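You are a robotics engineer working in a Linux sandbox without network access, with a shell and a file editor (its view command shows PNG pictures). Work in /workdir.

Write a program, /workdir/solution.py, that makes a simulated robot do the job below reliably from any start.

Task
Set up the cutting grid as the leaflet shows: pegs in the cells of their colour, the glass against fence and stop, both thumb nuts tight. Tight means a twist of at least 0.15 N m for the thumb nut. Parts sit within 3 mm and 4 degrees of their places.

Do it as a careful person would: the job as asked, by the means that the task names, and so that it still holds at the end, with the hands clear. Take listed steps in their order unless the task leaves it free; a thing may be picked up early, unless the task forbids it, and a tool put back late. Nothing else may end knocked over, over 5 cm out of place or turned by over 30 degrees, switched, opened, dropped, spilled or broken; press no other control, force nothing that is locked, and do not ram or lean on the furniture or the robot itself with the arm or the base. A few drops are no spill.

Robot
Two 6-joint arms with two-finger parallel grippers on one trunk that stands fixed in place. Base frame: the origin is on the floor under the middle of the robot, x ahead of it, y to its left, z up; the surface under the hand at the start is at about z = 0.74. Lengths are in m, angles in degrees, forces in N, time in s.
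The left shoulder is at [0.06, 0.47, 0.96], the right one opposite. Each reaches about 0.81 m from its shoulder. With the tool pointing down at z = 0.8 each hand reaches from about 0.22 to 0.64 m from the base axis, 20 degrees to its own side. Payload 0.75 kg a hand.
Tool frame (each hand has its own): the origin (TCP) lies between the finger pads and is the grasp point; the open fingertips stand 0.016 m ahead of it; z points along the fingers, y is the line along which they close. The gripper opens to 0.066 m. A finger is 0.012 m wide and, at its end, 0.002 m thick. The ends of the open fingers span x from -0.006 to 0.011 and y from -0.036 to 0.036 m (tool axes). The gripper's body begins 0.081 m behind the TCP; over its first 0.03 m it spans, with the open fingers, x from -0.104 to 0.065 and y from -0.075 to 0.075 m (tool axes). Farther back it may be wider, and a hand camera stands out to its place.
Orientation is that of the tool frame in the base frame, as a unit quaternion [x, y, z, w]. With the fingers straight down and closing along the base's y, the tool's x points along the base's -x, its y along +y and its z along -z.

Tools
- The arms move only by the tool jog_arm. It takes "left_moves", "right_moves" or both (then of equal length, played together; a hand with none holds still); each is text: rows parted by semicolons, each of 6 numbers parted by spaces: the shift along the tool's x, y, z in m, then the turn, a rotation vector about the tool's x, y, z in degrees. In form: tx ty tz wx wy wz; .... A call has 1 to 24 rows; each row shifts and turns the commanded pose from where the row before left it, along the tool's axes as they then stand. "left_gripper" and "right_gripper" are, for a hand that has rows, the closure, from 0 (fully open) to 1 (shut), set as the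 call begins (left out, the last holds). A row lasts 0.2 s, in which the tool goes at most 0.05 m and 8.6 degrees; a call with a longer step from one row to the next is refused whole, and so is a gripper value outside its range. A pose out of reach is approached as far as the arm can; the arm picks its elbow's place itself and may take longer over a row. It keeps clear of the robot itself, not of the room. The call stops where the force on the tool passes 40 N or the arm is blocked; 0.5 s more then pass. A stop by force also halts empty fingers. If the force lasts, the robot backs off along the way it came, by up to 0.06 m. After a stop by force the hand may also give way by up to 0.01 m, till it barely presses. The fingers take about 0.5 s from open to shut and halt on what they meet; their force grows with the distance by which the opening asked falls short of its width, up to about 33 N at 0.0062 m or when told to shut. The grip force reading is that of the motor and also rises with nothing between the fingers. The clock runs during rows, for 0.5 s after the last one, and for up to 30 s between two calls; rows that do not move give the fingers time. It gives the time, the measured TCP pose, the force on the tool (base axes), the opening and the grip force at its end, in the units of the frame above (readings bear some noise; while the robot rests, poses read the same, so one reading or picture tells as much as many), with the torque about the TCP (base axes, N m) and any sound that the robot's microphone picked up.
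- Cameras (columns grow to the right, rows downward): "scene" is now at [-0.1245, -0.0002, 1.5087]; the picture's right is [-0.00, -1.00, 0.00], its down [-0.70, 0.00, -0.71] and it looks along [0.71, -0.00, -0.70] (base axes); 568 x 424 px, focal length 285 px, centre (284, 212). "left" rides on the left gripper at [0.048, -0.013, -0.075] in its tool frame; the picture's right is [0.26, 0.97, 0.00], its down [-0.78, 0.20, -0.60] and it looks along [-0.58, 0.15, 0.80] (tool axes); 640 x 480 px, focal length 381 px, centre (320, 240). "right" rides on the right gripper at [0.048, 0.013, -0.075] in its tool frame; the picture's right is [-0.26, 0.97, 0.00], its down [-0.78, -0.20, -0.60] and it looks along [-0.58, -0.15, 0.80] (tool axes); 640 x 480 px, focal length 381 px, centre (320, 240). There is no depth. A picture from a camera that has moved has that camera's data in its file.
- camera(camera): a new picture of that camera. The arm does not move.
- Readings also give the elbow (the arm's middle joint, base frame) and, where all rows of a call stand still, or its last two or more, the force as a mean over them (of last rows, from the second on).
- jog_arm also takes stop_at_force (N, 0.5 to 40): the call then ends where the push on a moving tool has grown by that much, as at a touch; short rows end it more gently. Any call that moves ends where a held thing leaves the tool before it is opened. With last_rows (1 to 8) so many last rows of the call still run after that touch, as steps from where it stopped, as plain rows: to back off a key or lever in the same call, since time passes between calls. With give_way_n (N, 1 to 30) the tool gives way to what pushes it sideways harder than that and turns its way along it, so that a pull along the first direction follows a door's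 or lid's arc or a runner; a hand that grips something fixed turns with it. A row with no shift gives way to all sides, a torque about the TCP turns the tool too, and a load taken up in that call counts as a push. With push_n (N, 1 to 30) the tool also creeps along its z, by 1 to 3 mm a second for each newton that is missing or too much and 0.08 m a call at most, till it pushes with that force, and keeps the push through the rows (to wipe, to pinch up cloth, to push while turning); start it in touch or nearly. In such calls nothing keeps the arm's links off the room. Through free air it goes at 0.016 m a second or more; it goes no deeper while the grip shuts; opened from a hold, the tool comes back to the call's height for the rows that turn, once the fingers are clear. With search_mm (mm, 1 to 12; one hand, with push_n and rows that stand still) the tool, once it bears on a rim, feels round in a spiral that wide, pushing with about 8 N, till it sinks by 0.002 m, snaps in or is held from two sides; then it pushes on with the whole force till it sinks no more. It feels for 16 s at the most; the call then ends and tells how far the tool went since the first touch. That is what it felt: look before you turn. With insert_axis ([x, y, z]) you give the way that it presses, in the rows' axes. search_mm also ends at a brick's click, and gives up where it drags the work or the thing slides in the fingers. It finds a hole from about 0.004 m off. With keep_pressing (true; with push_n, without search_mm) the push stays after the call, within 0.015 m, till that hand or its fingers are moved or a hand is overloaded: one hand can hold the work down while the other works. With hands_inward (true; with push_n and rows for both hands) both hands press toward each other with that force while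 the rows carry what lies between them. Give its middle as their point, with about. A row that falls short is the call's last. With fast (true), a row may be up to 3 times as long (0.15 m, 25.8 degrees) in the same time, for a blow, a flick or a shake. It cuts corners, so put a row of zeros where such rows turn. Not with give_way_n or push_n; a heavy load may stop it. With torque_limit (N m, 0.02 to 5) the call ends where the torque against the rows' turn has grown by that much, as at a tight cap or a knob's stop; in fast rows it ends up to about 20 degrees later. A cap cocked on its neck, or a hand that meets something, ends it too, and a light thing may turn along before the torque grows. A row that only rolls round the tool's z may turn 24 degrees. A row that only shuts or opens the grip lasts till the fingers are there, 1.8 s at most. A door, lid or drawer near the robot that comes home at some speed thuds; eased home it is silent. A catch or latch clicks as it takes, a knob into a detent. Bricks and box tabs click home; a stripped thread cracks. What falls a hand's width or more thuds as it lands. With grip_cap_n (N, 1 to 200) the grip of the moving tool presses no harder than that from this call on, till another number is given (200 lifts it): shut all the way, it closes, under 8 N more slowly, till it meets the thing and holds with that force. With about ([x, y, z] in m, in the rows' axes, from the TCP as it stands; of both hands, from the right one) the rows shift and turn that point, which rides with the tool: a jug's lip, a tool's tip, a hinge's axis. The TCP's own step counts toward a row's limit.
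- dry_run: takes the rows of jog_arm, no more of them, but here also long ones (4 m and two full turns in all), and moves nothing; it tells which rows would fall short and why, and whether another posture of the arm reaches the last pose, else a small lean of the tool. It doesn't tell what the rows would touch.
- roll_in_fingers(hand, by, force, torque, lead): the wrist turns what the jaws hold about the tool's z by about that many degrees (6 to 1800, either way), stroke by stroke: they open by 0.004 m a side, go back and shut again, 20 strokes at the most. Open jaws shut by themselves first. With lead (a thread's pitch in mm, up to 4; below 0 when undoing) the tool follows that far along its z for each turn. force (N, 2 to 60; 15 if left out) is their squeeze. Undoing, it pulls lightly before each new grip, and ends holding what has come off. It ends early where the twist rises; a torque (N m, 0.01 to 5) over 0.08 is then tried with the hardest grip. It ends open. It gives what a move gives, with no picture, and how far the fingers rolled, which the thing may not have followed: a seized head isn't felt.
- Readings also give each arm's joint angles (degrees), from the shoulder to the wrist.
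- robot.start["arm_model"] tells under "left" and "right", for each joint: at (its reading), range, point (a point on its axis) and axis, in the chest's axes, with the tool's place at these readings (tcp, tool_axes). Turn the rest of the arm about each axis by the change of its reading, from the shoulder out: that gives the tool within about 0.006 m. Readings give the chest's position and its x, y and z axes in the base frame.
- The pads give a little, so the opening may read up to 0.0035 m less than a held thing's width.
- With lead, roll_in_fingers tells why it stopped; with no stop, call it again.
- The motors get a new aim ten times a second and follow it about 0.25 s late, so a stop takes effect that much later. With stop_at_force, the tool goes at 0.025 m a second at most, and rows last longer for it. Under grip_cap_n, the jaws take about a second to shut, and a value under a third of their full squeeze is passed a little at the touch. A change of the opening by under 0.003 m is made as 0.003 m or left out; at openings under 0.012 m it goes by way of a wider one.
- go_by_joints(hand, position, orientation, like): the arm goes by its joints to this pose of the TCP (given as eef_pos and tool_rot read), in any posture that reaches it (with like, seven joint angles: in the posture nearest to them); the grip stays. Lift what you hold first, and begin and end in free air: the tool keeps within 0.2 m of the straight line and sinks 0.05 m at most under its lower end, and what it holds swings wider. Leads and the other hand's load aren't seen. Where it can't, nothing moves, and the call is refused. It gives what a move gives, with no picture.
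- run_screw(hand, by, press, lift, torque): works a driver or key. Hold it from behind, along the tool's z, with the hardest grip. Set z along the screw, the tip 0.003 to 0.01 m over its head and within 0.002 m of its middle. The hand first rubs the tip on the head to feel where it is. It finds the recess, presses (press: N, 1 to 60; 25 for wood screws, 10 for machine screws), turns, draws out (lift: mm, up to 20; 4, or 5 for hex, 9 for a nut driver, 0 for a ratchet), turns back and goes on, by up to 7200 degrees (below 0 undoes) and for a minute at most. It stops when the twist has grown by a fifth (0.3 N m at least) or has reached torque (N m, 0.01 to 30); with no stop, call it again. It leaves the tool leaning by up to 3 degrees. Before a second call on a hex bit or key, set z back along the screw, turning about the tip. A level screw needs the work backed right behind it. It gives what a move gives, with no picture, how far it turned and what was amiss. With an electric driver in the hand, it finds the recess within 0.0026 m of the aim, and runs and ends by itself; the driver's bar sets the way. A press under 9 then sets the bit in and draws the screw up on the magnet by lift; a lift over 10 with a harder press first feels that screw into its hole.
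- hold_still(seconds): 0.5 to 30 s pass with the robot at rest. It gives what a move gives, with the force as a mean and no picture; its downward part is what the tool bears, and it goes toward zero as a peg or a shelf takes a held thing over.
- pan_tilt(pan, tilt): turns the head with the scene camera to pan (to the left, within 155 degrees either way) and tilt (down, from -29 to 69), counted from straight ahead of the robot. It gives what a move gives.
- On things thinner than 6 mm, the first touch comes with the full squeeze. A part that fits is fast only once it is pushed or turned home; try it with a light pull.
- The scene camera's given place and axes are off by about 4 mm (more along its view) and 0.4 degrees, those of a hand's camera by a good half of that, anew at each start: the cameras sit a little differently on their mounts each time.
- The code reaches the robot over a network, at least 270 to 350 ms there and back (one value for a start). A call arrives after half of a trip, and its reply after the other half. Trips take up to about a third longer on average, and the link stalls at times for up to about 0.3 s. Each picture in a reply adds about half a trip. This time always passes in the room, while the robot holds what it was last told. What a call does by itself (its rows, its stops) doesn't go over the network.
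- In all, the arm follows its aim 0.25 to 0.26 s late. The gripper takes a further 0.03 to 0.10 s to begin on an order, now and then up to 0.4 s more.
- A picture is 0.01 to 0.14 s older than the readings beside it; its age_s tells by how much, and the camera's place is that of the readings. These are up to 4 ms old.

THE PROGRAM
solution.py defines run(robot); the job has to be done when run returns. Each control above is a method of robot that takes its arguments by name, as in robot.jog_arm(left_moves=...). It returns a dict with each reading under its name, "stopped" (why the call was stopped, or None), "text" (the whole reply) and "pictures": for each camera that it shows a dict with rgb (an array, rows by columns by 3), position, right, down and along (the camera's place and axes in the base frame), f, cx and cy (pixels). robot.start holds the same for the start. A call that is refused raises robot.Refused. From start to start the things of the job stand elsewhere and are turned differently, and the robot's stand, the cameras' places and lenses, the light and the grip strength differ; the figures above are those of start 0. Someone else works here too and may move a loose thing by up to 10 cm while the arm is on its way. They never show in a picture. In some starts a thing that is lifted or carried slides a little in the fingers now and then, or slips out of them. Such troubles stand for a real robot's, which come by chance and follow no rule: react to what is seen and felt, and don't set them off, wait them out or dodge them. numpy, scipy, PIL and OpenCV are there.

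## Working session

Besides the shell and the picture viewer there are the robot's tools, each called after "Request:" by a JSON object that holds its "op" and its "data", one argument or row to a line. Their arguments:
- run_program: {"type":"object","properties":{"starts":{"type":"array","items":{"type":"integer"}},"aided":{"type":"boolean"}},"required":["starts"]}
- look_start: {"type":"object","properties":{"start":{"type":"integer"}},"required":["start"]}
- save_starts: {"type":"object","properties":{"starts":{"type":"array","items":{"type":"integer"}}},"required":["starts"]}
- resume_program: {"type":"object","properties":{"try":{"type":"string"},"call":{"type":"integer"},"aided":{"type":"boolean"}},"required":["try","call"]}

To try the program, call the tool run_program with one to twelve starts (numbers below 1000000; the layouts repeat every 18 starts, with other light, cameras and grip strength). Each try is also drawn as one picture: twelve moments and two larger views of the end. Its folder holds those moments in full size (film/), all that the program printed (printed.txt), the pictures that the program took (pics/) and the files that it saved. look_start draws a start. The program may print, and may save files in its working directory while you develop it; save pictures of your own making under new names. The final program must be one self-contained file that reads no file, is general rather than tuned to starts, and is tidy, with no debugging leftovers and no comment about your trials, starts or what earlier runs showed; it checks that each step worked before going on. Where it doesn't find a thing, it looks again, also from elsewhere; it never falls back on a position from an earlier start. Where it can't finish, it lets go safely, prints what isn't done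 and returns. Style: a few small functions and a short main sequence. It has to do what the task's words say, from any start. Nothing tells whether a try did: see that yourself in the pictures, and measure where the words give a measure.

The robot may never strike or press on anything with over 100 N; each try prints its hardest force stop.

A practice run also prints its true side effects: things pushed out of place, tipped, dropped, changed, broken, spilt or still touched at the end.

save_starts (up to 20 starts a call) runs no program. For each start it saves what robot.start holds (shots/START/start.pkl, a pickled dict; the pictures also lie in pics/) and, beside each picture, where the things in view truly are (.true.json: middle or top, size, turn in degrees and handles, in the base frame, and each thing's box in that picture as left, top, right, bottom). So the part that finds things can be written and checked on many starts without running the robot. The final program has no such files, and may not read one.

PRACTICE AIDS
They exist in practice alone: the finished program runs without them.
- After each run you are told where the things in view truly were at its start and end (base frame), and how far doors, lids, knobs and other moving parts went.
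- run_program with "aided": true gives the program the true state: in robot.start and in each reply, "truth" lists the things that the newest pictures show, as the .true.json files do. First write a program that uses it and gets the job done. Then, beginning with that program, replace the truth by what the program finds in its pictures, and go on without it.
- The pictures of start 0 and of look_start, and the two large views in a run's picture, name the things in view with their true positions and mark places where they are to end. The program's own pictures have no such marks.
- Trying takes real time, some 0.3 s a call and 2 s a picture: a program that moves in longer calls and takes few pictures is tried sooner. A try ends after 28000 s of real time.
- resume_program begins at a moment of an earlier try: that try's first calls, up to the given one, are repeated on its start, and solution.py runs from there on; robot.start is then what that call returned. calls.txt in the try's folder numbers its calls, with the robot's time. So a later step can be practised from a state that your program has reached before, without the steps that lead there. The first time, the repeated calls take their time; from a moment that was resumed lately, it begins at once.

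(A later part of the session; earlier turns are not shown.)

View /workdir/dev/sheet0.png

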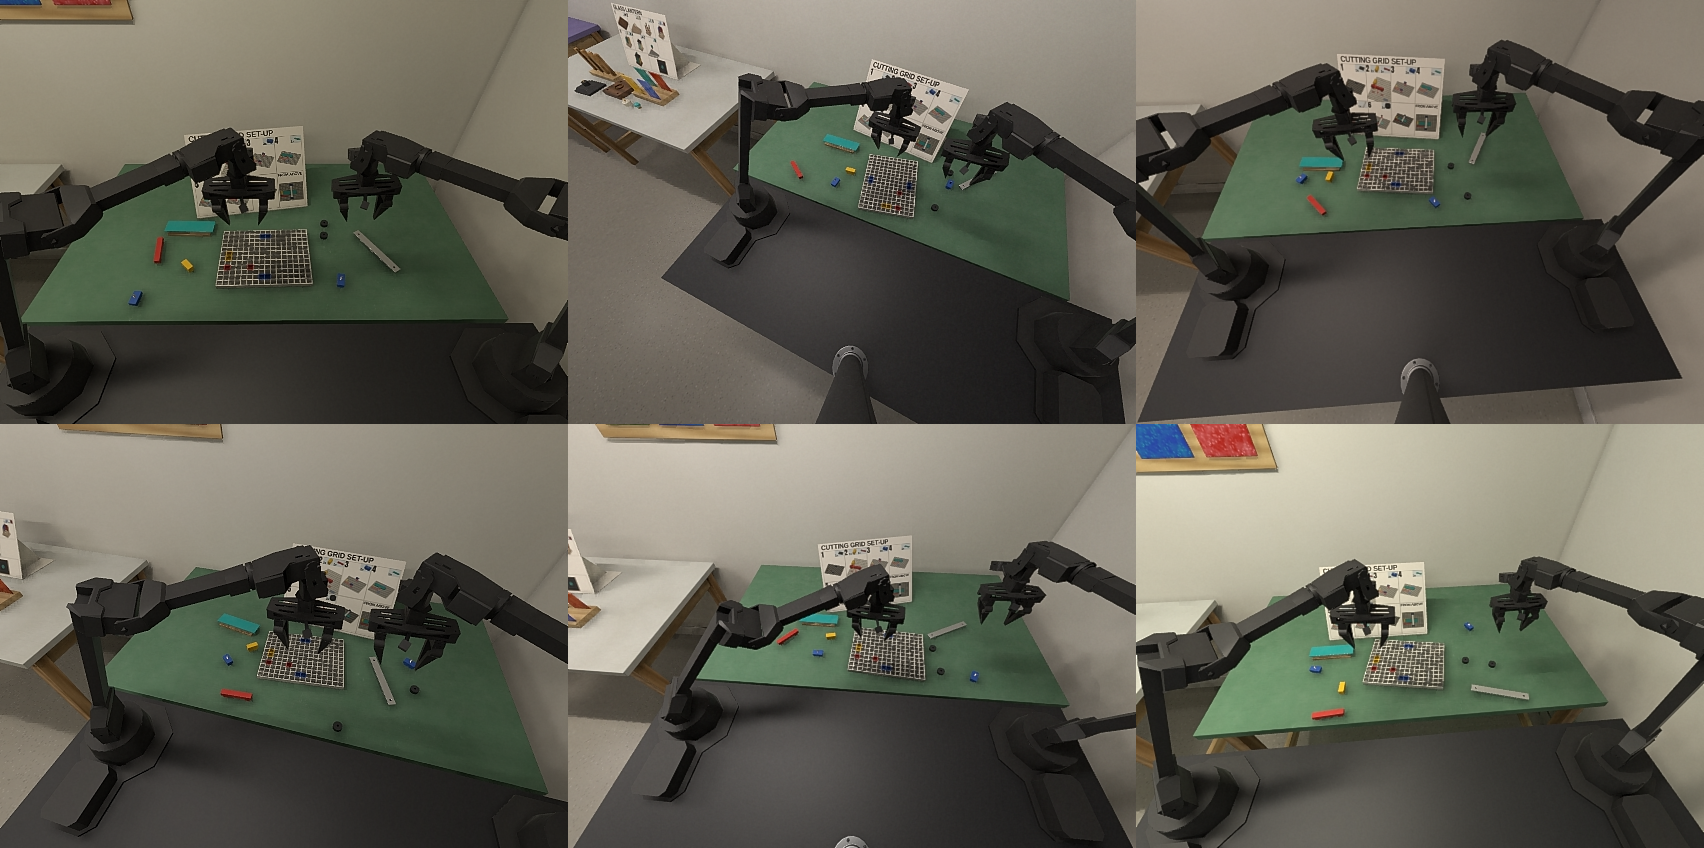

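View /workdir/dev/sheet2.png

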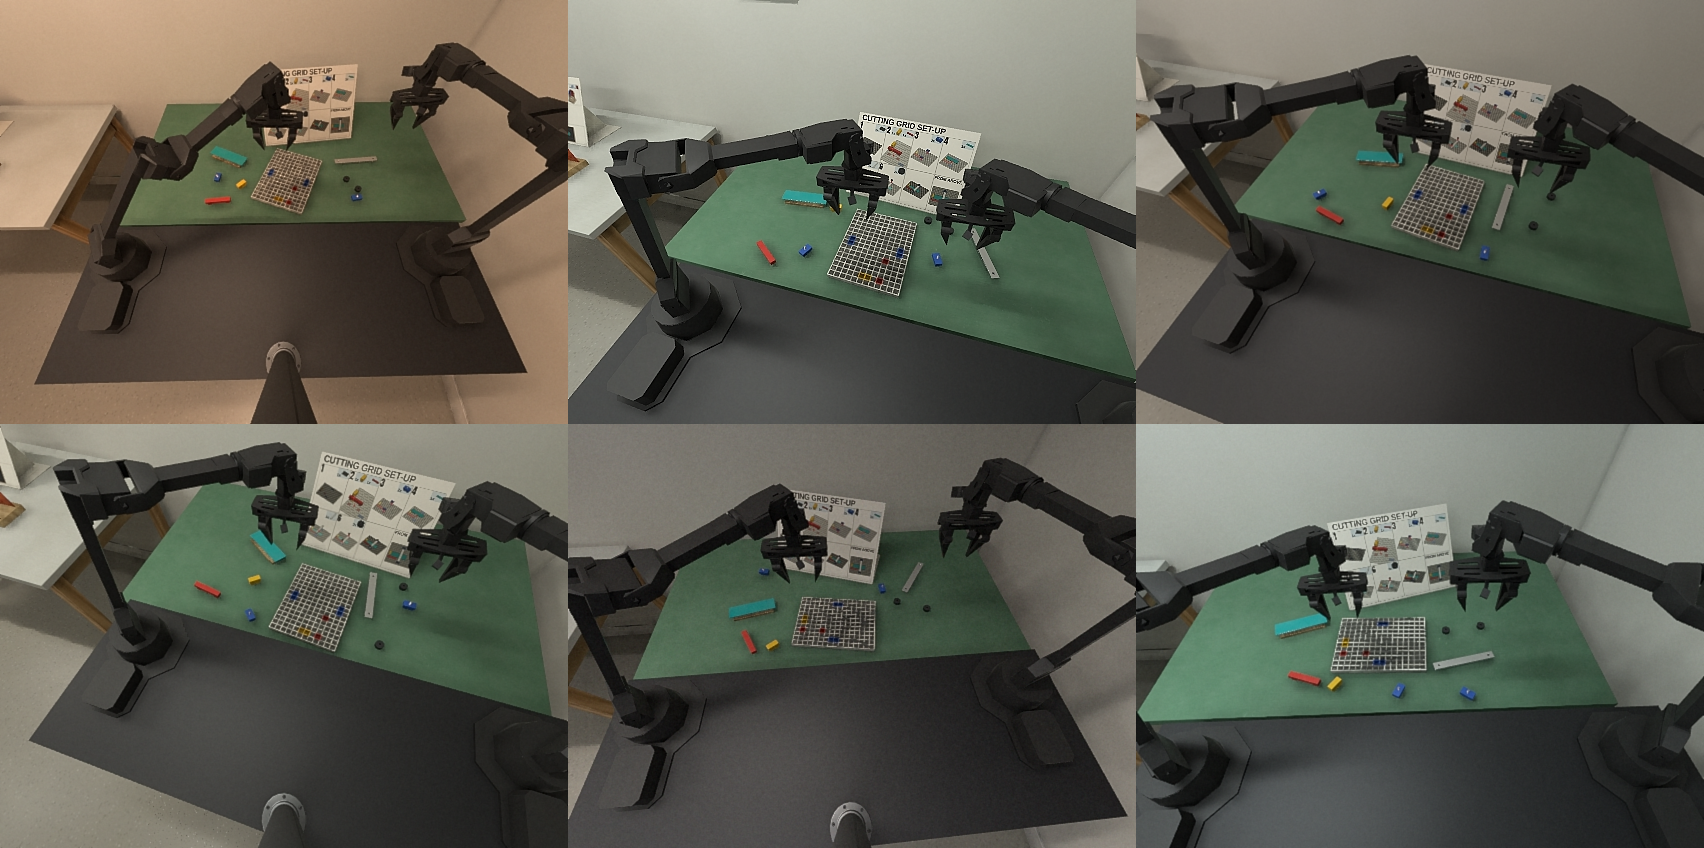

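```bash
cd /workdir; cat > solution.py <<'EOF'
import numpy as np, os, sys
from scipy.spatial.transform import Rotation as Rot
DOWN = np.array([[-1.,0,0],[0,1,0],[0,0,-1]])
def pose(r,h): return np.array(r[h+'_eef_pos']), Rot.from_quat(r[h+'_tool_rot']).as_matrix()
def run(robot):
    print(os.getcwd(), os.listdir('.'), os.path.exists('/workdir/dev'), sys.version)
    print([a for a in dir(robot) if not a.startswith('_')])
    cmd={h:pose(robot.start,h) for h in('left','right')}
    def go(h,p,R,**k):
        p0,R0=cmd[h]; p=np.array(p,float)
        rv=Rot.from_matrix(R0.T@R).as_rotvec()
        n=int(max(np.linalg.norm(p-p0)/0.04,np.degrees(np.linalg.norm(rv))/8))+1
        rows=[]
        for i in range(n):
            Ri=R0@Rot.from_rotvec(rv*i/n).as_matrix()
            rows.append(' '.join('%.5f'%v for v in [*(Ri.T@(p-p0)/n),*np.degrees(rv/n)]))
        r=robot.jog_arm(**{h+'_moves':';'.join(rows)},**k)
        cmd[h]=(p,R)
        pm,Rm=pose(r,h)
        print('go',h,p,'err',np.round((pm-p)*1000,1),np.round(np.degrees(Rot.from_matrix(Rm@R.T).as_rotvec()),2),r['stopped'],list(r['pictures']))
        return r
    tilt=lambda a,y=0: Rot.from_euler('z',y,degrees=True).as_matrix()@Rot.from_euler('y',-a,degrees=True).as_matrix()@DOWN
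    r=go('right',[0.35,-0.35,1.0],DOWN); print(r['text']); print(r.keys())
    r=go('left',[0.35,0.4,1.0],DOWN)
    r=robot.camera(camera='scene'); print(r['text'])
    for t in r.get('truth',[]): print(t)
    for y in (0.15,0.05,-0.05):
        for z in (0.98,0.9):
            go('left',[0.60,y,z],tilt(35,-15)); r=robot.camera(camera='left')
    print(r['text'])
    go('left',[0.42,0.08,0.9],tilt(-20,0)); r=robot.camera(camera='left')
    go('left',[0.40,0.30,0.9],tilt(0,0)); r=robot.camera(camera='left')
    go('left',[0.40,0.30,0.82],tilt(0,0)); r=robot.camera(camera='left')
    go('left',[0.36,0.40,0.82],tilt(0,0)); r=robot.camera(camera='left')
    go('left',[0.50,0.33,0.85],tilt(10,0)); r=robot.camera(camera='left')
    go('right',[0.345,-0.175,0.82],tilt(0,0)); r=robot.camera(camera='right')
    go('right',[0.44,-0.3,0.82],tilt(0,0)); r=robot.camera(camera='right')
    go('right',[0.54,-0.145,0.80],tilt(0,0)); r=robot.camera(camera='right')
    print(r['text'])
EOF
```

```text
(no output)
```

Request:
{"op": "run_program", "data": {
  "starts": [0],
  "aided": true
}}

```text
start 0: the program ran to its end; ended at 35 s after 31 calls; force stops 0; side effects: none; picture: runs/003_start0/film.png
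truly, at the start (base frame, m): waffle cutting grid middle [0.442, 0.059, 0.748], turned -89.0 degrees; squaring fence middle [0.465, 0.409, 0.752], turned 10.0 degrees; glass stop middle [0.401, 0.3, 0.753], turned 136.0 degrees; bar foot middle [0.291, 0.423, 0.757], turned 175.0 degrees; bar foot middle [0.347, -0.175, 0.757], turned -10.0 degrees; long teal glass strip middle [0.567, 0.329, 0.759], turned -92.0 degrees; guide bar middle [0.464, -0.308, 0.747], turned -58.0 degrees; thumb nut middle [0.53, -0.143, 0.748], turned -130.0 degrees; thumb nut middle [0.587, -0.15, 0.748], turned -90.0 degrees; strip rest middle [0.567, 0.329, 0.749], turned -92.0 degrees
truly, at the end (base frame, m): waffle cutting grid middle [0.442, 0.059, 0.748], turned -89.0 degrees; squaring fence middle [0.499, 0.389, 0.752], turned 37.0 degrees; glass stop middle [0.401, 0.3, 0.753], turned 136.0 degrees; bar foot middle [0.291, 0.423, 0.757], turned 175.0 degrees; bar foot middle [0.272, -0.211, 0.757], turned -12.0 degrees; long teal glass strip middle [0.567, 0.329, 0.759], turned -92.0 degrees; guide bar middle [0.464, -0.308, 0.747], turned -58.0 degrees; thumb nut middle [0.53, -0.143, 0.748], turned -130.0 degrees; thumb nut middle [0.587, -0.15, 0.748], turned -90.0 degrees; strip rest middle [0.567, 0.329, 0.749], turned -92.0 degrees; cutting grid leaflet middle [0.749, 0.125, 0.873], turned -81.0 degrees
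name': 'waffle cutting grid', 'centre': [0.442, 0.059, 0.748], 'size': [0.29, 0.218, 0.016], 'yaw': -89.0, 'tilt': 0, 'foot_top_z': [0.74, 0.756]}
{'name': 'squaring fence', 'centre': [0.465, 0.409, 0.752], 'size': [0.1, 0.018, 0.024], 'yaw': 10.0, 'tilt': 0, 'foot_top_z': [0.74, 0.764]}
{'name': 'glass stop', 'centre': [0.401, 0.3, 0.753], 'size': [0.018, 0.04, 0.026], 'yaw': 136.0, 'tilt': 0, 'foot_top_z': [0.74, 0.766]}
{'name': 'bar foot', 'centre': [0.291, 0.423, 0.757], 'size': [0.04, 0.022, 0.035], 'yaw': 175.0, 'tilt': 0, 'foot_top_z': [0.74, 0.775]}
{'name': 'bar foot', 'centre': [0.347, -0.175, 0.757], 'size': [0.04, 0.022, 0.035], 'yaw': -10.0, 'tilt': 0, 'foot_top_z': [0.74, 0.775]}
{'name': 'long teal glass strip', 'centre': [0.567, 0.329, 0.759], 'size': [0.17, 0.05, 0.003], 'yaw': -92.0, 'tilt': 0, 'foot_top_z': [0.758, 0.761]}
{'name': 'guide bar', 'centre': [0.464, -0.308, 0.747], 'size': [0.024, 0.194, 0.014], 'yaw': -58.0, 'tilt': 0, 'foot_top_z': [0.74, 0.754]}
{'name': 'thumb nut', 'centre': [0.53, -0.143, 0.748], 'size': [0.028, 0.028, 0.016], 'yaw': -130.0, 'tilt': 0, 'foot_top_z': [0.74, 0.756]}
{'name': 'thumb nut', 'centre': [0.587, -0.15, 0.748], 'size': [0.028, 0.028, 0.016], 'yaw': -90.0, 'tilt': 0, 'foot_top_z': [0.74, 0.756]}
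{'name': 'strip rest', 'centre': [0.567, 0.329, 0.749], 'size': [0.15, 0.06, 0.018], 'yaw': -92.0, 'tilt': 0, 'foot_top_z': [0.74, 0.758]}
go left [0.6  0.15 0.98] err [-2.5  1.8  2. ] [-0.33  0.44  0.18] None []
go left [0.6  0.15 0.9 ] err [ 2.1 -1.5  9.7] [-0.89 -0.22  0.15] None []
go left [0.6  0.05 0.98] err [1.  5.2 0.6] [-0.51 -0.05  0.14] None []
go left [0.6  0.05 0.9 ] err [ -1.2   6.8 -23.9] [1.   1.95 0.05] None []
go left [ 0.6  -0.05  0.98] err [  1.9  80.6 -54.8] [-0.98 -0.57  0.26] None []
go left [ 0.6  -0.05  0.9 ] err [  1.1  80.7 -54.4] [-0.63  0.11  0.22] None []
taken
go left [0.42 0.08 0.9 ] err [ -1.4  79.5 -78.8] [ 0.5   0.62 -0.44] None []
go left [0.4 0.3 0.9] err [ -2.2  76.6 -72.5] [-0.69  1.15  0.  ] None []
go left [0.4  0.3  0.82] err [  4.3  76.8 -59.4] [-1.03 -1.03  0.23] None []
go left [0.36 0.4  0.82] err [ 10.2  67.3 -63.1] [-1.26 -1.6  -1.15] None []
go left [0.5  0.33 0.85] err [ -3.   78.6 -64.5] [-1.28  0.02  0.12] None []
go right [ 0.345 -0.175  0.82 ] err [-1.2 -4.1  5.6] [ 0.23  0.23 -0.11] None []
go right [ 0.44 -0.3   0.82] err [-2.1  2.7  4. ] [ 0.46 -0.23  0.11] None []
go right [ 0.54  -0.145  0.8  ] err [ 0.4 -0.4  3.7] [0.46 0.11 0.  ] None []
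taken
```

```bash
cd /workdir; ls -R runs/003_start0; cat runs/003_start0/printed.txt | head -70; cat runs/003_start0/calls.txt | cut -c1-200
```

```text
runs/003_start0:
calls.txt
film
film.png
pics
printed.txt
solution.py

runs/003_start0/film:
00_0s.png
01_4s.png
02_4s.png
03_11s.png
04_16s.png
05_16s.png
06_21s.png
07_21s.png
08_27s.png
09_32s.png
10_32s.png
11_35s.png

runs/003_start0/pics:
000_left.json
000_left.png
000_right.json
000_right.png
000_scene.json
000_scene.png
003_scene.json
003_scene.png
005_left.json
005_left.png
007_left.json
007_left.png
010_left.json
010_left.png
012_left.json
012_left.png
014_left.json
014_left.png
017_left.json
017_left.png
019_left.json
019_left.png
022_left.json
022_left.png
024_left.json
024_left.png
026_left.json
026_left.png
029_left.json
029_left.png
031_right.json
031_right.png
033_right.json
033_right.png
036_right.json
036_right.png
/workdir/runs/003_start0 ['.link', 'solution.py', 'printed.txt', 'pics'] True 3.13.15 (main, Aug  5 2026, 12:25:43) [GCC 15.3.0]
['Refused', 'start']
go right [ 0.35 -0.35  1.  ] err [ 1.   2.4 -3.2] [0.   1.03 0.11] None []
t: 1.7
left_eef_pos: [0.3416, 0.0953, 1.0308]
left_tool_rot: [0.0, 1.0, 0.007, -0.004]
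left_wrist_force: [1.2, -2.2, 1.5]
left_ft_torque: [0.02, 0.13, 0.0]
left_width: 0.066
left_gripper_force: 0.1
left_joint angles: [53.1, 23.0, 0.0, 63.6, -0.1, 94.3, 53.0]
left_elbow: [0.163, 0.332, 1.2128]
right_eef_pos: [0.351, -0.3476, 0.9968]
right_tool_rot: [-0.001, 1.0, 0.0, -0.009]
right_wrist_force: [9.3, 4.0, 3.1]
right_ft_torque: [-0.23, 0.25, 0.04]
right_width: 0.066
right_gripper_force: 0.0
right_joint angles: [22.5, -6.2, 0.0, 109.3, 0.4, 77.9, 22.3]
right_elbow: [0.0848, -0.4601, 1.2651]
right joints allow a turn about the tool's z of: [150.0, -190.0]
chest position: [0.0, 0.0002, 0.9598]
chest axes: [[1.0, 0.0, 0.0], [0.0, 1.0, 0.0], [0.0, 0.0, 1.0]]
head pan, tilt: [-0.1, 44.6]
dict_keys(['stopped', 'text', 't', 'left_eef_pos', 'left_tool_rot', 'left_wrist_force', 'left_ft_torque', 'left_width', 'left_gripper_force', 'left_joint angles', 'left_elbow', 'right_eef_pos', 'right_tool_rot', 'right_wrist_force', 'right_ft_torque', 'right_width', 'right_gripper_force', 'right_joint angles', 'right_elbow', "right joints allow a turn about the tool's z of", 'chest position', 'chest axes', 'head pan, tilt', 'truth', 'pictures'])
go left [0.35 0.4  1.  ] err [ 1.5 -2.2 -2.7] [-0.34  0.92 -0.11] None []
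taken
{'name': 'waffle cutting grid', 'centre': [0.442, 0.059, 0.748], 'size': [0.29, 0.218, 0.016], 'yaw': -89.0, 'tilt': 0, 'foot_top_z': [0.74, 0.756]}
{'name': 'squaring fence', 'centre': [0.465, 0.409, 0.752], 'size': [0.1, 0.018, 0.024], 'yaw': 10.0, 'tilt': 0, 'foot_top_z': [0.74, 0.764]}
{'name': 'glass stop', 'centre': [0.401, 0.3, 0.753], 'size': [0.018, 0.04, 0.026], 'yaw': 136.0, 'tilt': 0, 'foot_top_z': [0.74, 0.766]}
{'name': 'bar foot', 'centre': [0.291, 0.423, 0.757], 'size': [0.04, 0.022, 0.035], 'yaw': 175.0, 'tilt': 0, 'foot_top_z': [0.74, 0.775]}
{'name': 'bar foot', 'centre': [0.347, -0.175, 0.757], 'size': [0.04, 0.022, 0.035], 'yaw': -10.0, 'tilt': 0, 'foot_top_z': [0.74, 0.775]}
{'name': 'long teal glass strip', 'centre': [0.567, 0.329, 0.759], 'size': [0.17, 0.05, 0.003], 'yaw': -92.0, 'tilt': 0, 'foot_top_z': [0.758, 0.761]}
{'name': 'guide bar', 'centre': [0.464, -0.308, 0.747], 'size': [0.024, 0.194, 0.014], 'yaw': -58.0, 'tilt': 0, 'foot_top_z': [0.74, 0.754]}
{'name': 'thumb nut', 'centre': [0.53, -0.143, 0.748], 'size': [0.028, 0.028, 0.016], 'yaw': -130.0, 'tilt': 0, 'foot_top_z': [0.74, 0.756]}
{'name': 'thumb nut', 'centre': [0.587, -0.15, 0.748], 'size': [0.028, 0.028, 0.016], 'yaw': -90.0, 'tilt': 0, 'foot_top_z': [0.74, 0.756]}
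{'name': 'strip rest', 'centre': [0.567, 0.329, 0.749], 'size': [0.15, 0.06, 0.018], 'yaw': -92.0, 'tilt': 0, 'foot_top_z': [0.74, 0.758]}
go left [0.6  0.15 0.98] err [-2.5  1.8  2. ] [-0.33  0.44  0.18] None []
go left [0.6  0.15 0.9 ] err [ 2.1 -1.5  9.7] [-0.89 -0.22  0.15] None []
go left [0.6  0.05 0.98] err [1.  5.2 0.6] [-0.51 -0.05  0.14] None []
go left [0.6  0.05 0.9 ] err [ -1.2   6.8 -23.9] [1.   1.95 0.05] None []
go left [ 0.6  -0.05  0.98] err [  1.9  80.6 -54.8] [-0.98 -0.57  0.26] None []
go left [ 0.6  -0.05  0.9 ] err [  1.1  80.7 -54.4] [-0.63  0.11  0.22] None []
taken
go left [0.42 0.08 0.9 ] err [ -1.4  79.5 -78.8] [ 0.5   0.62 -0.44] None []
go left [0.4 0.3 0.9] err [ -2.2  76.6 -72.5] [-0.69  1.15  0.  ] None []
go left [0.4  0.3  0.82] err [  4.3  76.8 -59.4] [-1.03 -1.03  0.23] None []
go left [0.36 0.4  0.82] err [ 10.2  67.3 -63.1] [-1.26 -1.6  -1.15] None []
go left [0.5  0.33 0.85] err [ -3.   78.6 -64.5] [-1.28  0.02  0.12] None []
go right [ 0.345 -0.175  0.82 ] err [-1.2 -4.1  5.6] [ 0.23  0.23 -0.11] None []
go right [ 0.44 -0.3   0.82] err [-2.1  2.7  4. ] [ 0.46 -0.23  0.11] None []
go right [ 0.54  -0.145  0.8  ] err [ 0.4 -0.4  3.7] [0.46 0.11 0.  ] None []
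taken
1 1.7 s jog_arm
2 4.1 s jog_arm
3 4.4 s camera
4 7.2 s jog_arm
5 7.6 s camera
6 8.9 s jog_arm
7 9.2 s camera
8 11.0 s jog_arm
9 11.3 s camera
10 12.7 s jog_arm
11 13.1 s camera
12 14.4 s jog_arm
13 14.7 s camera
14 16.1 s jog_arm
15 16.4 s camera
16 19.0 s jog_arm
17 19.3 s camera
18 21.5 s jog_arm
19 21.7 s camera
20 23.3 s jog_arm
21 23.6 s camera
22 25.1 s jog_arm
23 25.4 s camera
24 27.1 s jog_arm
25 27.4 s camera
26 29.8 s jog_arm
27 30.1 s camera
28 31.8 s jog_arm
29 32.1 s camera
30 34.1 s jog_arm
31 34.4 s camera
```

View /workdir/runs/003_start0/film.png

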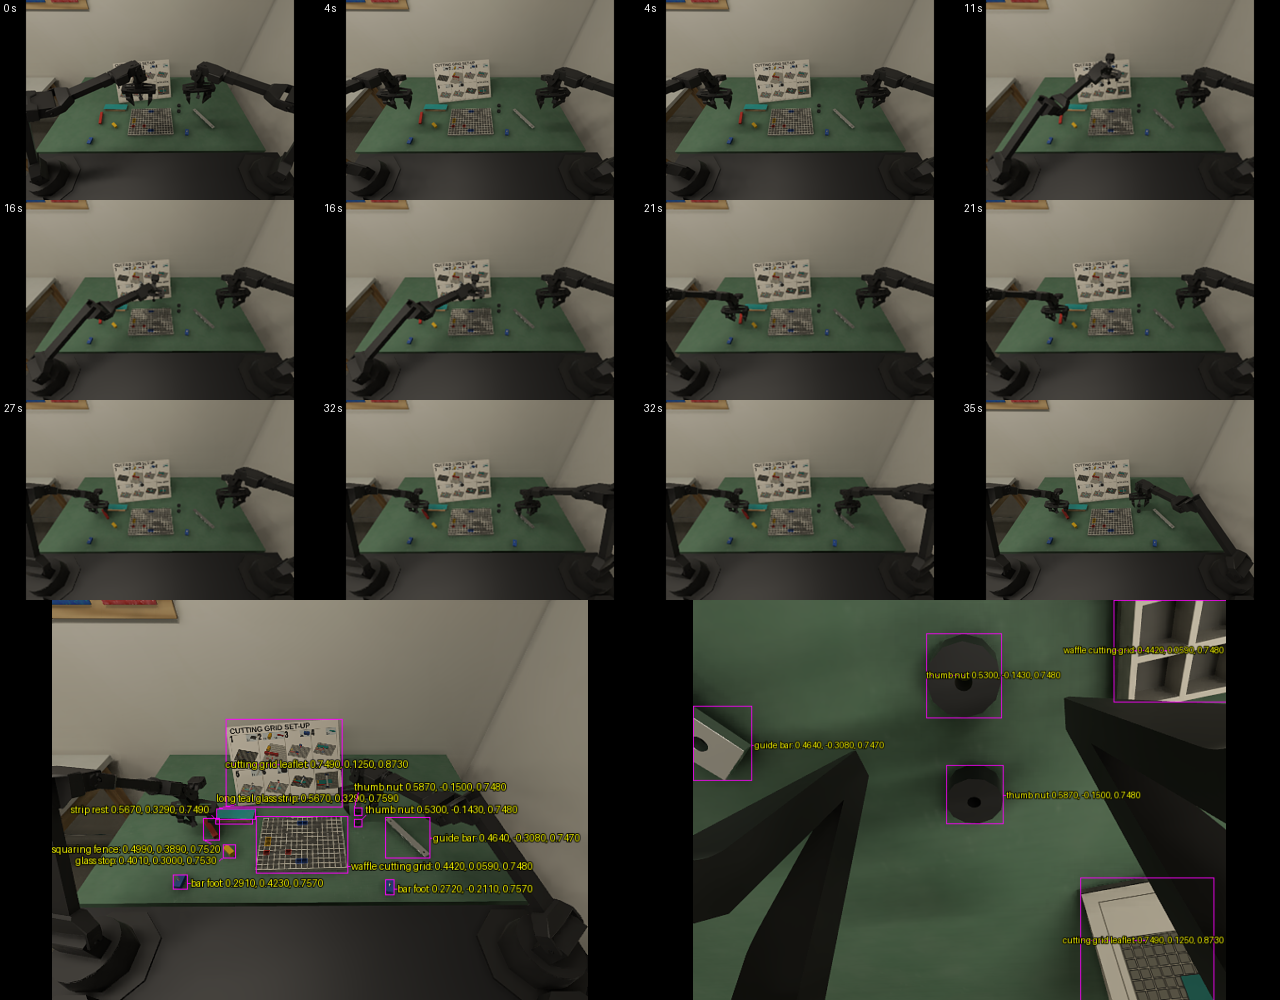

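```bash
cd /workdir; python3 -c "
from PIL import Image
import numpy as np
d='runs/003_start0/pics/'
ims=[np.array(Image.open(d+n+'_left.png').convert('RGB').rotate(180)) for n in ['005','007','010','012']]
Image.fromarray(np.vstack([np.hstack(ims[:2]),np.hstack(ims[2:])])).save('dev/v.png')
ims=[np.array(Image.open(d+n+'.png').convert('RGB').rotate(180)) for n in ['019_left','022_left','024_left','029_left','031_right','033_right']]
Image.fromarray(np.vstack([np.hstack(ims[:3]),np.hstack(ims[3:])])).save('dev/v2.png')
"
```

```text
(no output)
```

View /workdir/dev/v.png

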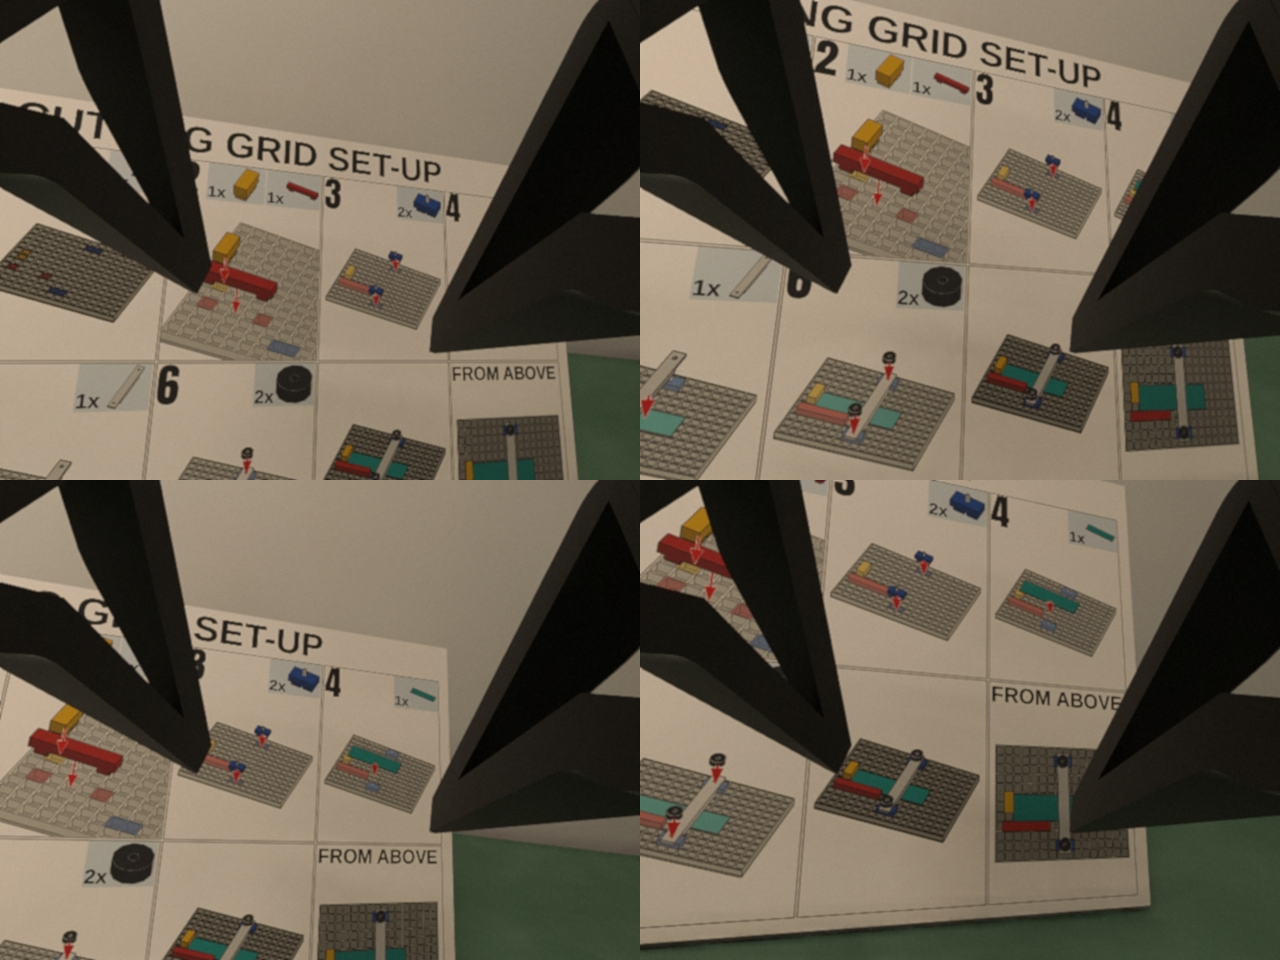

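View /workdir/dev/v2.png

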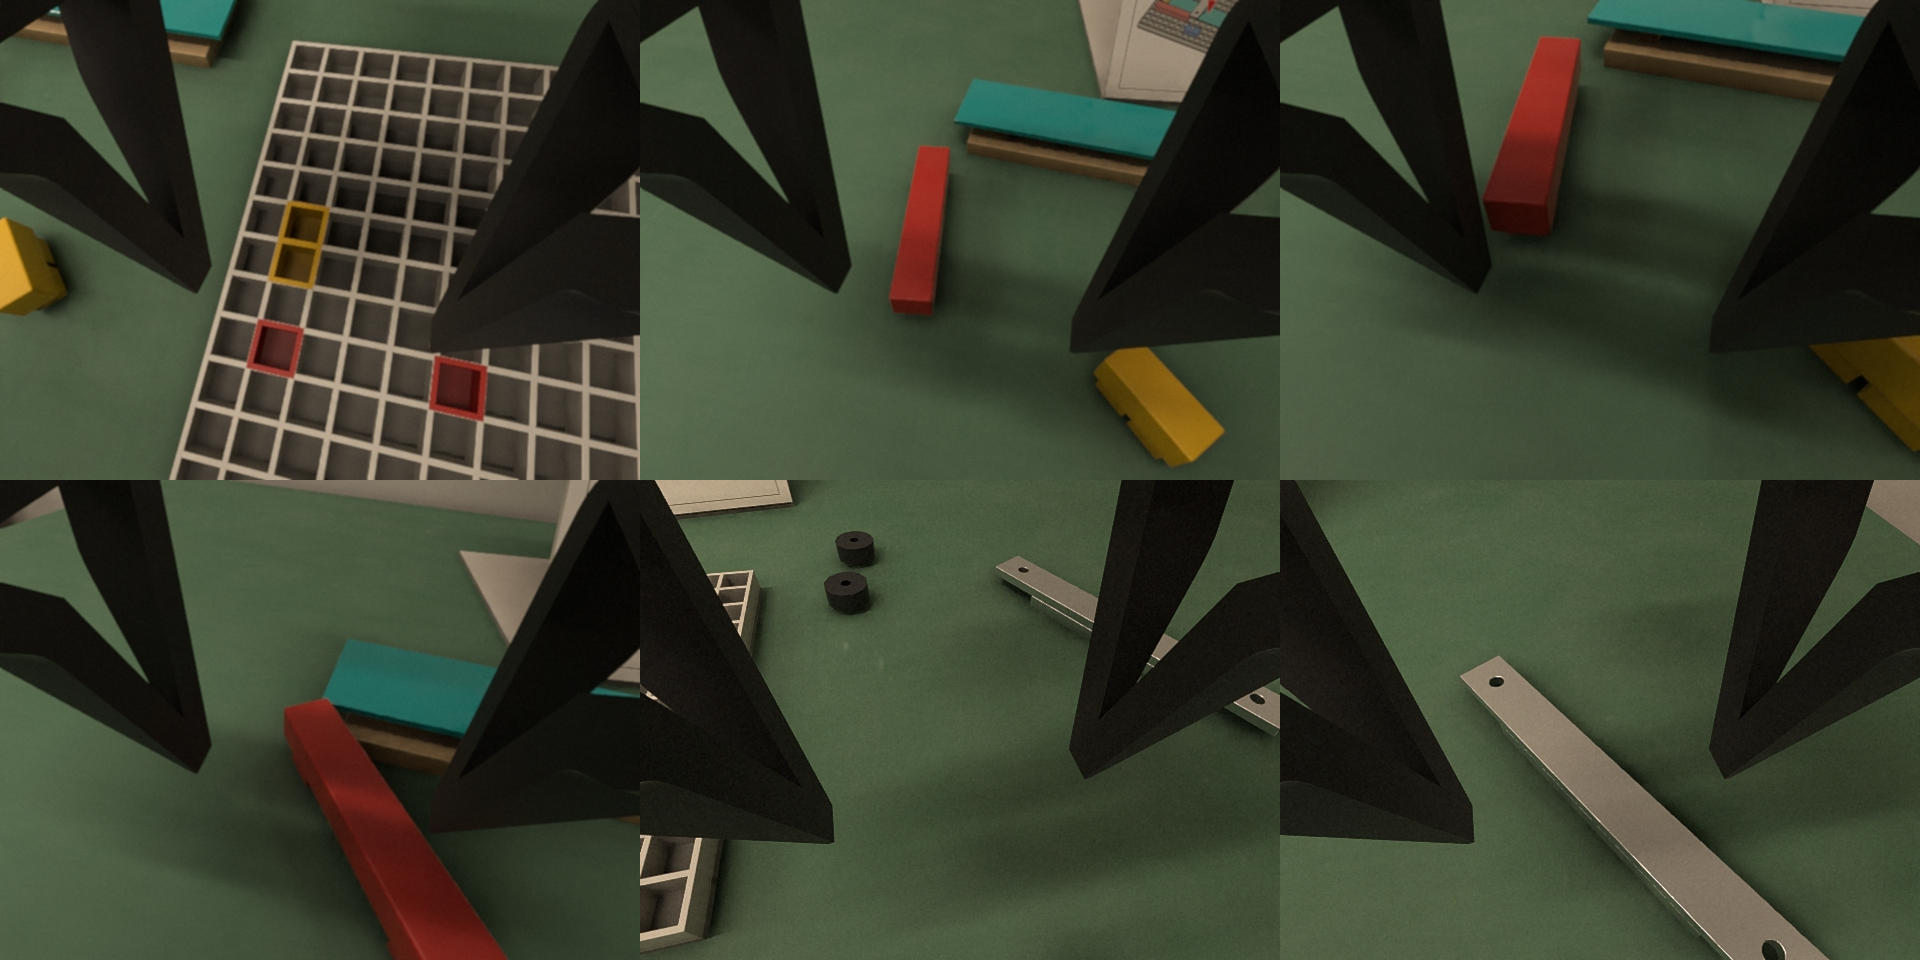

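```bash
cd /workdir; cat > dev/common.py <<'EOF'
import json,pickle,numpy as np,cv2
from PIL import Image
from scipy.spatial.transform import Rotation as Rot
def truth(s):
    T={}
    for c in ['scene','left','right']:
        for t in json.load(open(f'/workdir/shots/{s}/pics/000_{c}.true.json'))['things']:
            T[(t['name'],tuple(t['centre']))]=t
    return list(T.values())
def start(s): return pickle.load(open(f'/workdir/shots/{s}/start.pkl','rb'))
def proj(p,X):
    d=np.asarray(X,float)-p['position']
    z=d@p['along']
    return np.stack([p['cx']+p['f']*(d@p['right'])/z,p['cy']+p['f']*(d@p['down'])/z],-1)
def Rz(a): return Rot.from_euler('z',a,degrees=True).as_matrix()
def loadpic(path):
    p=json.load(open(path.replace('.png','.json')))
    for k in('position','right','down','along'): p[k]=np.array(p[k])
    p['rgb']=np.array(Image.open(path).convert('RGB'))
    return p
def sheet(ims,cols,path):
    h=max(i.shape[0] for i in ims); w=max(i.shape[1] for i in ims)
    rows=(len(ims)+cols-1)//cols
    S=np.zeros((rows*h,cols*w,3),np.uint8)
    for k,i in enumerate(ims): S[k//cols*h:k//cols*h+i.shape[0],k%cols*w:k%cols*w+i.shape[1]]=i
    Image.fromarray(S).save(path)
EOF
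cat > dev/t1.py <<'EOF'
from common import *
from scipy.optimize import least_squares
ims=[]
for s in range(18):
    st=start(s); g=[t for t in truth(s) if 'waffle' in t['name']][0]
    u,v=np.meshgrid(np.arange(-160,160),np.arange(120,-120,-1))
    X=np.stack([u*1e-3,v*1e-3,0*u+0.008],-1)@Rz(g['yaw']).T+g['centre']
    uv=proj(st['pictures']['scene'],X).astype(np.float32)
    im=cv2.remap(st['pictures']['scene']['rgb'],uv[...,0],uv[...,1],cv2.INTER_CUBIC)
    cv2.putText(im,str(s),(3,14),0,0.5,(255,255,0)); ims.append(im)
    for h in('left','right'):
        p=st['pictures'][h]
        th=[t for t in json.load(open(f'/workdir/shots/{s}/pics/000_{h}.true.json'))['things'] if 'leaflet' not in t['name'] and 'rest' not in t['name']]
        def res(x):
            q=dict(p); R=Rot.from_rotvec(x[3:]).as_matrix()
            for k in('right','down','along'): q[k]=R@p[k]
            q['position']=p['position']+x[:3]
            out=[x[:3]/0.02]
            for t in th:
                c=np.array([[a,b,d] for a in(-.5,.5) for b in(-.5,.5) for d in(-.5,.5)])*t['size']@Rz(t['yaw']).T+t['centre']
                uv=proj(q,c); b=np.r_[uv.min(0),uv.max(0)]; B=np.array(t['box'])
                ok=(B>0)&(B<[639,479,639,479])
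                out.append((b-B)[ok])
            return np.concatenate(out)
        r=least_squares(res,np.zeros(6),loss='soft_l1')
        print(s,h,len(th),np.round(r.x[:3]*1000,1),np.round(np.degrees(r.x[3:]),1),round(float(np.std(r.fun)),1))
sheet(ims,6,'v.png')
EOF
cd dev; python3 t1.py
```

```text
Traceback (most recent call last):
  File "/workdir/dev/t1.py", line 25, in <module>
    r=least_squares(res,np.zeros(6),loss='soft_l1')
    return func(*args, **kwargs)
    vector_fun = VectorFunction(
        fun_wrapped,
    ...<6 lines>...
        workers=workers
    )
    self._update_fun()
    ~~~~~~~~~~~~~~~~^^
    self.f = self.fun_wrapped(xp_copy(self.x))
             ~~~~~~~~~~~~~~~~^^^^^^^^^^^^^^^^^
    return np.atleast_1d(self.fun(x))
                         ~~~~~~~~^^^
    return self.f(x, *self.args, **self.kwargs)
           ~~~~~~^^^^^^^^^^^^^^^^^^^^^^^^^^^^^^
  File "/workdir/dev/t1.py", line 21, in res
    uv=proj(q,c); b=np.r_[uv.min(0),uv.max(0)]; B=np.array(t['box'])
                                                           ~^^^^^^^
KeyError: 'box'
```

View /workdir/dev/v.png

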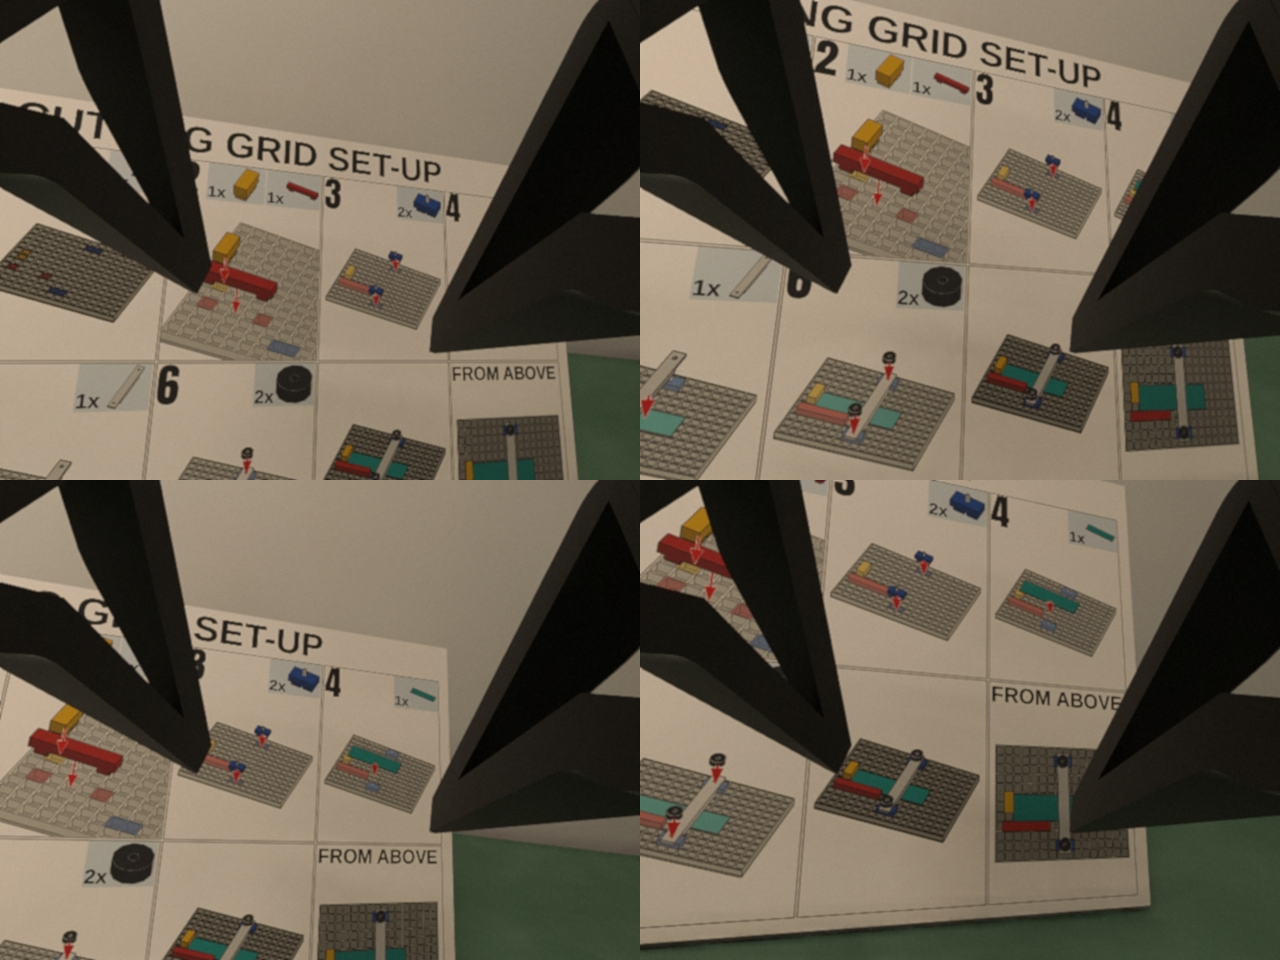

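```bash
cd /workdir/dev; sed -i "s/and 'rest' not in t\['name'\]\]/and 'rest' not in t['name'] and 'box' in t]/" t1.py; python3 t1.py
```

```text
0 left 4 [-20.9   0.8   4.2] [-1.9 -3.1 -0.6] 6.4
0 right 5 [ 6.3 -7.2  3.3] [-2.  -1.   1.5] 15.2
1 left 4 [-24.4  17.7  39.3] [-3.7 -1.9 -9.3] 21.2
1 right 5 [-11.2 -10.8   3.6] [ 1.1 -3.5  2.8] 4.5
2 left 4 [-9.6 -3.1 -2. ] [-0.8  1.4  5.5] 8.1
2 right 4 [3.8 7.  7. ] [ 1.1 -0.7 -0.6] 3.3
3 left 5 [  5.5 -38.8 -19.8] [3.  0.7 2.3] 29.0
3 right 5 [ -8.1 -11.2   9.1] [-2.7  2.   0.4] 5.8
4 left 5 [-14.6  -4.9  -0.4] [-0.  -1.6 -5.4] 12.5
4 right 5 [31.2 13.5 25.5] [-1.3  8.4  1. ] 17.1
5 left 4 [ 5.7 -0.9 -2.4] [ 3.2  2.5 -2.4] 7.0
5 right 4 [-6.1 13.1 26.3] [-2.4  0.   3.1] 19.0
6 left 5 [  5.9 -33.4  -7.1] [0.2 0.9 1. ] 11.6
6 right 3 [33.7  8.9 17.2] [ 0.7  7.3 -3.1] 4.9
7 left 5 [-29.8 -31.2 -12.2] [-1.8 -6.8 -2.1] 20.8
7 right 5 [  6.3 -14.3  13.1] [ 1.7  3.7 -5. ] 2.5
8 left 4 [-47.8 -11.5 -27.7] [ 1.8 -6.2  0.7] 2.2
8 right 4 [21.1  8.3  5.7] [-5.   0.1  3.1] 10.7
9 left 5 [-6.2 11.1 -0.6] [-2.2  0.2  0.8] 8.9
9 right 5 [  7.9 -19.6   7. ] [1.5 2.5 2.3] 4.3
10 left 4 [2.  5.6 5.3] [-4.1  3.1  0.4] 4.3
10 right 4 [ -4.4 -17.9   6.2] [ 3.9  0.2 -2.4] 15.5
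11 left 6 [ -1.3 -16.6  -4.6] [ 1.8 -0.7  1.5] 7.7
11 right 5 [-20.6 -26.8  -5.5] [ 7.6 -2.6 -4. ] 19.3
12 left 5 [-31.6 -24.5  -6.3] [ 3.2 -3.6 -3.3] 3.9
12 right 3 [-16.4  18.7   0.3] [-2.6 -2.4 -1.5] 6.8
13 left 6 [-10.8 -10.4  -8.3] [ 0.3 -1.3  1.4] 3.8
13 right 5 [-16.3   3.6  -0.1] [-0.2 -3.4  2.7] 3.4
14 left 6 [-14.5  -9.7  -8.5] [ 2.7 -2.7  3.9] 12.6
14 right 4 [-16.  -16.8 -11. ] [-0.8 -2.6 -2.4] 23.8
15 left 5 [-22.9  49.1  15.6] [-7.7 -1.8 -2.5] 39.0
15 right 4 [13.3 -1.7  4.6] [-0.4 -0.5  2.8] 10.2
16 left 5 [-1.3 -1.  -2.9] [-1.  -0.1 -0.8] 2.4
16 right 4 [32.8 22.6 31.2] [-2.8  7.2 -0.3] 3.3
17 left 4 [1.7 6.1 5.2] [-3.1  2.2  1.1] 12.6
17 right 4 [-13.    1.8   3.2] [ 0.  -4.  -0.3] 3.2
```

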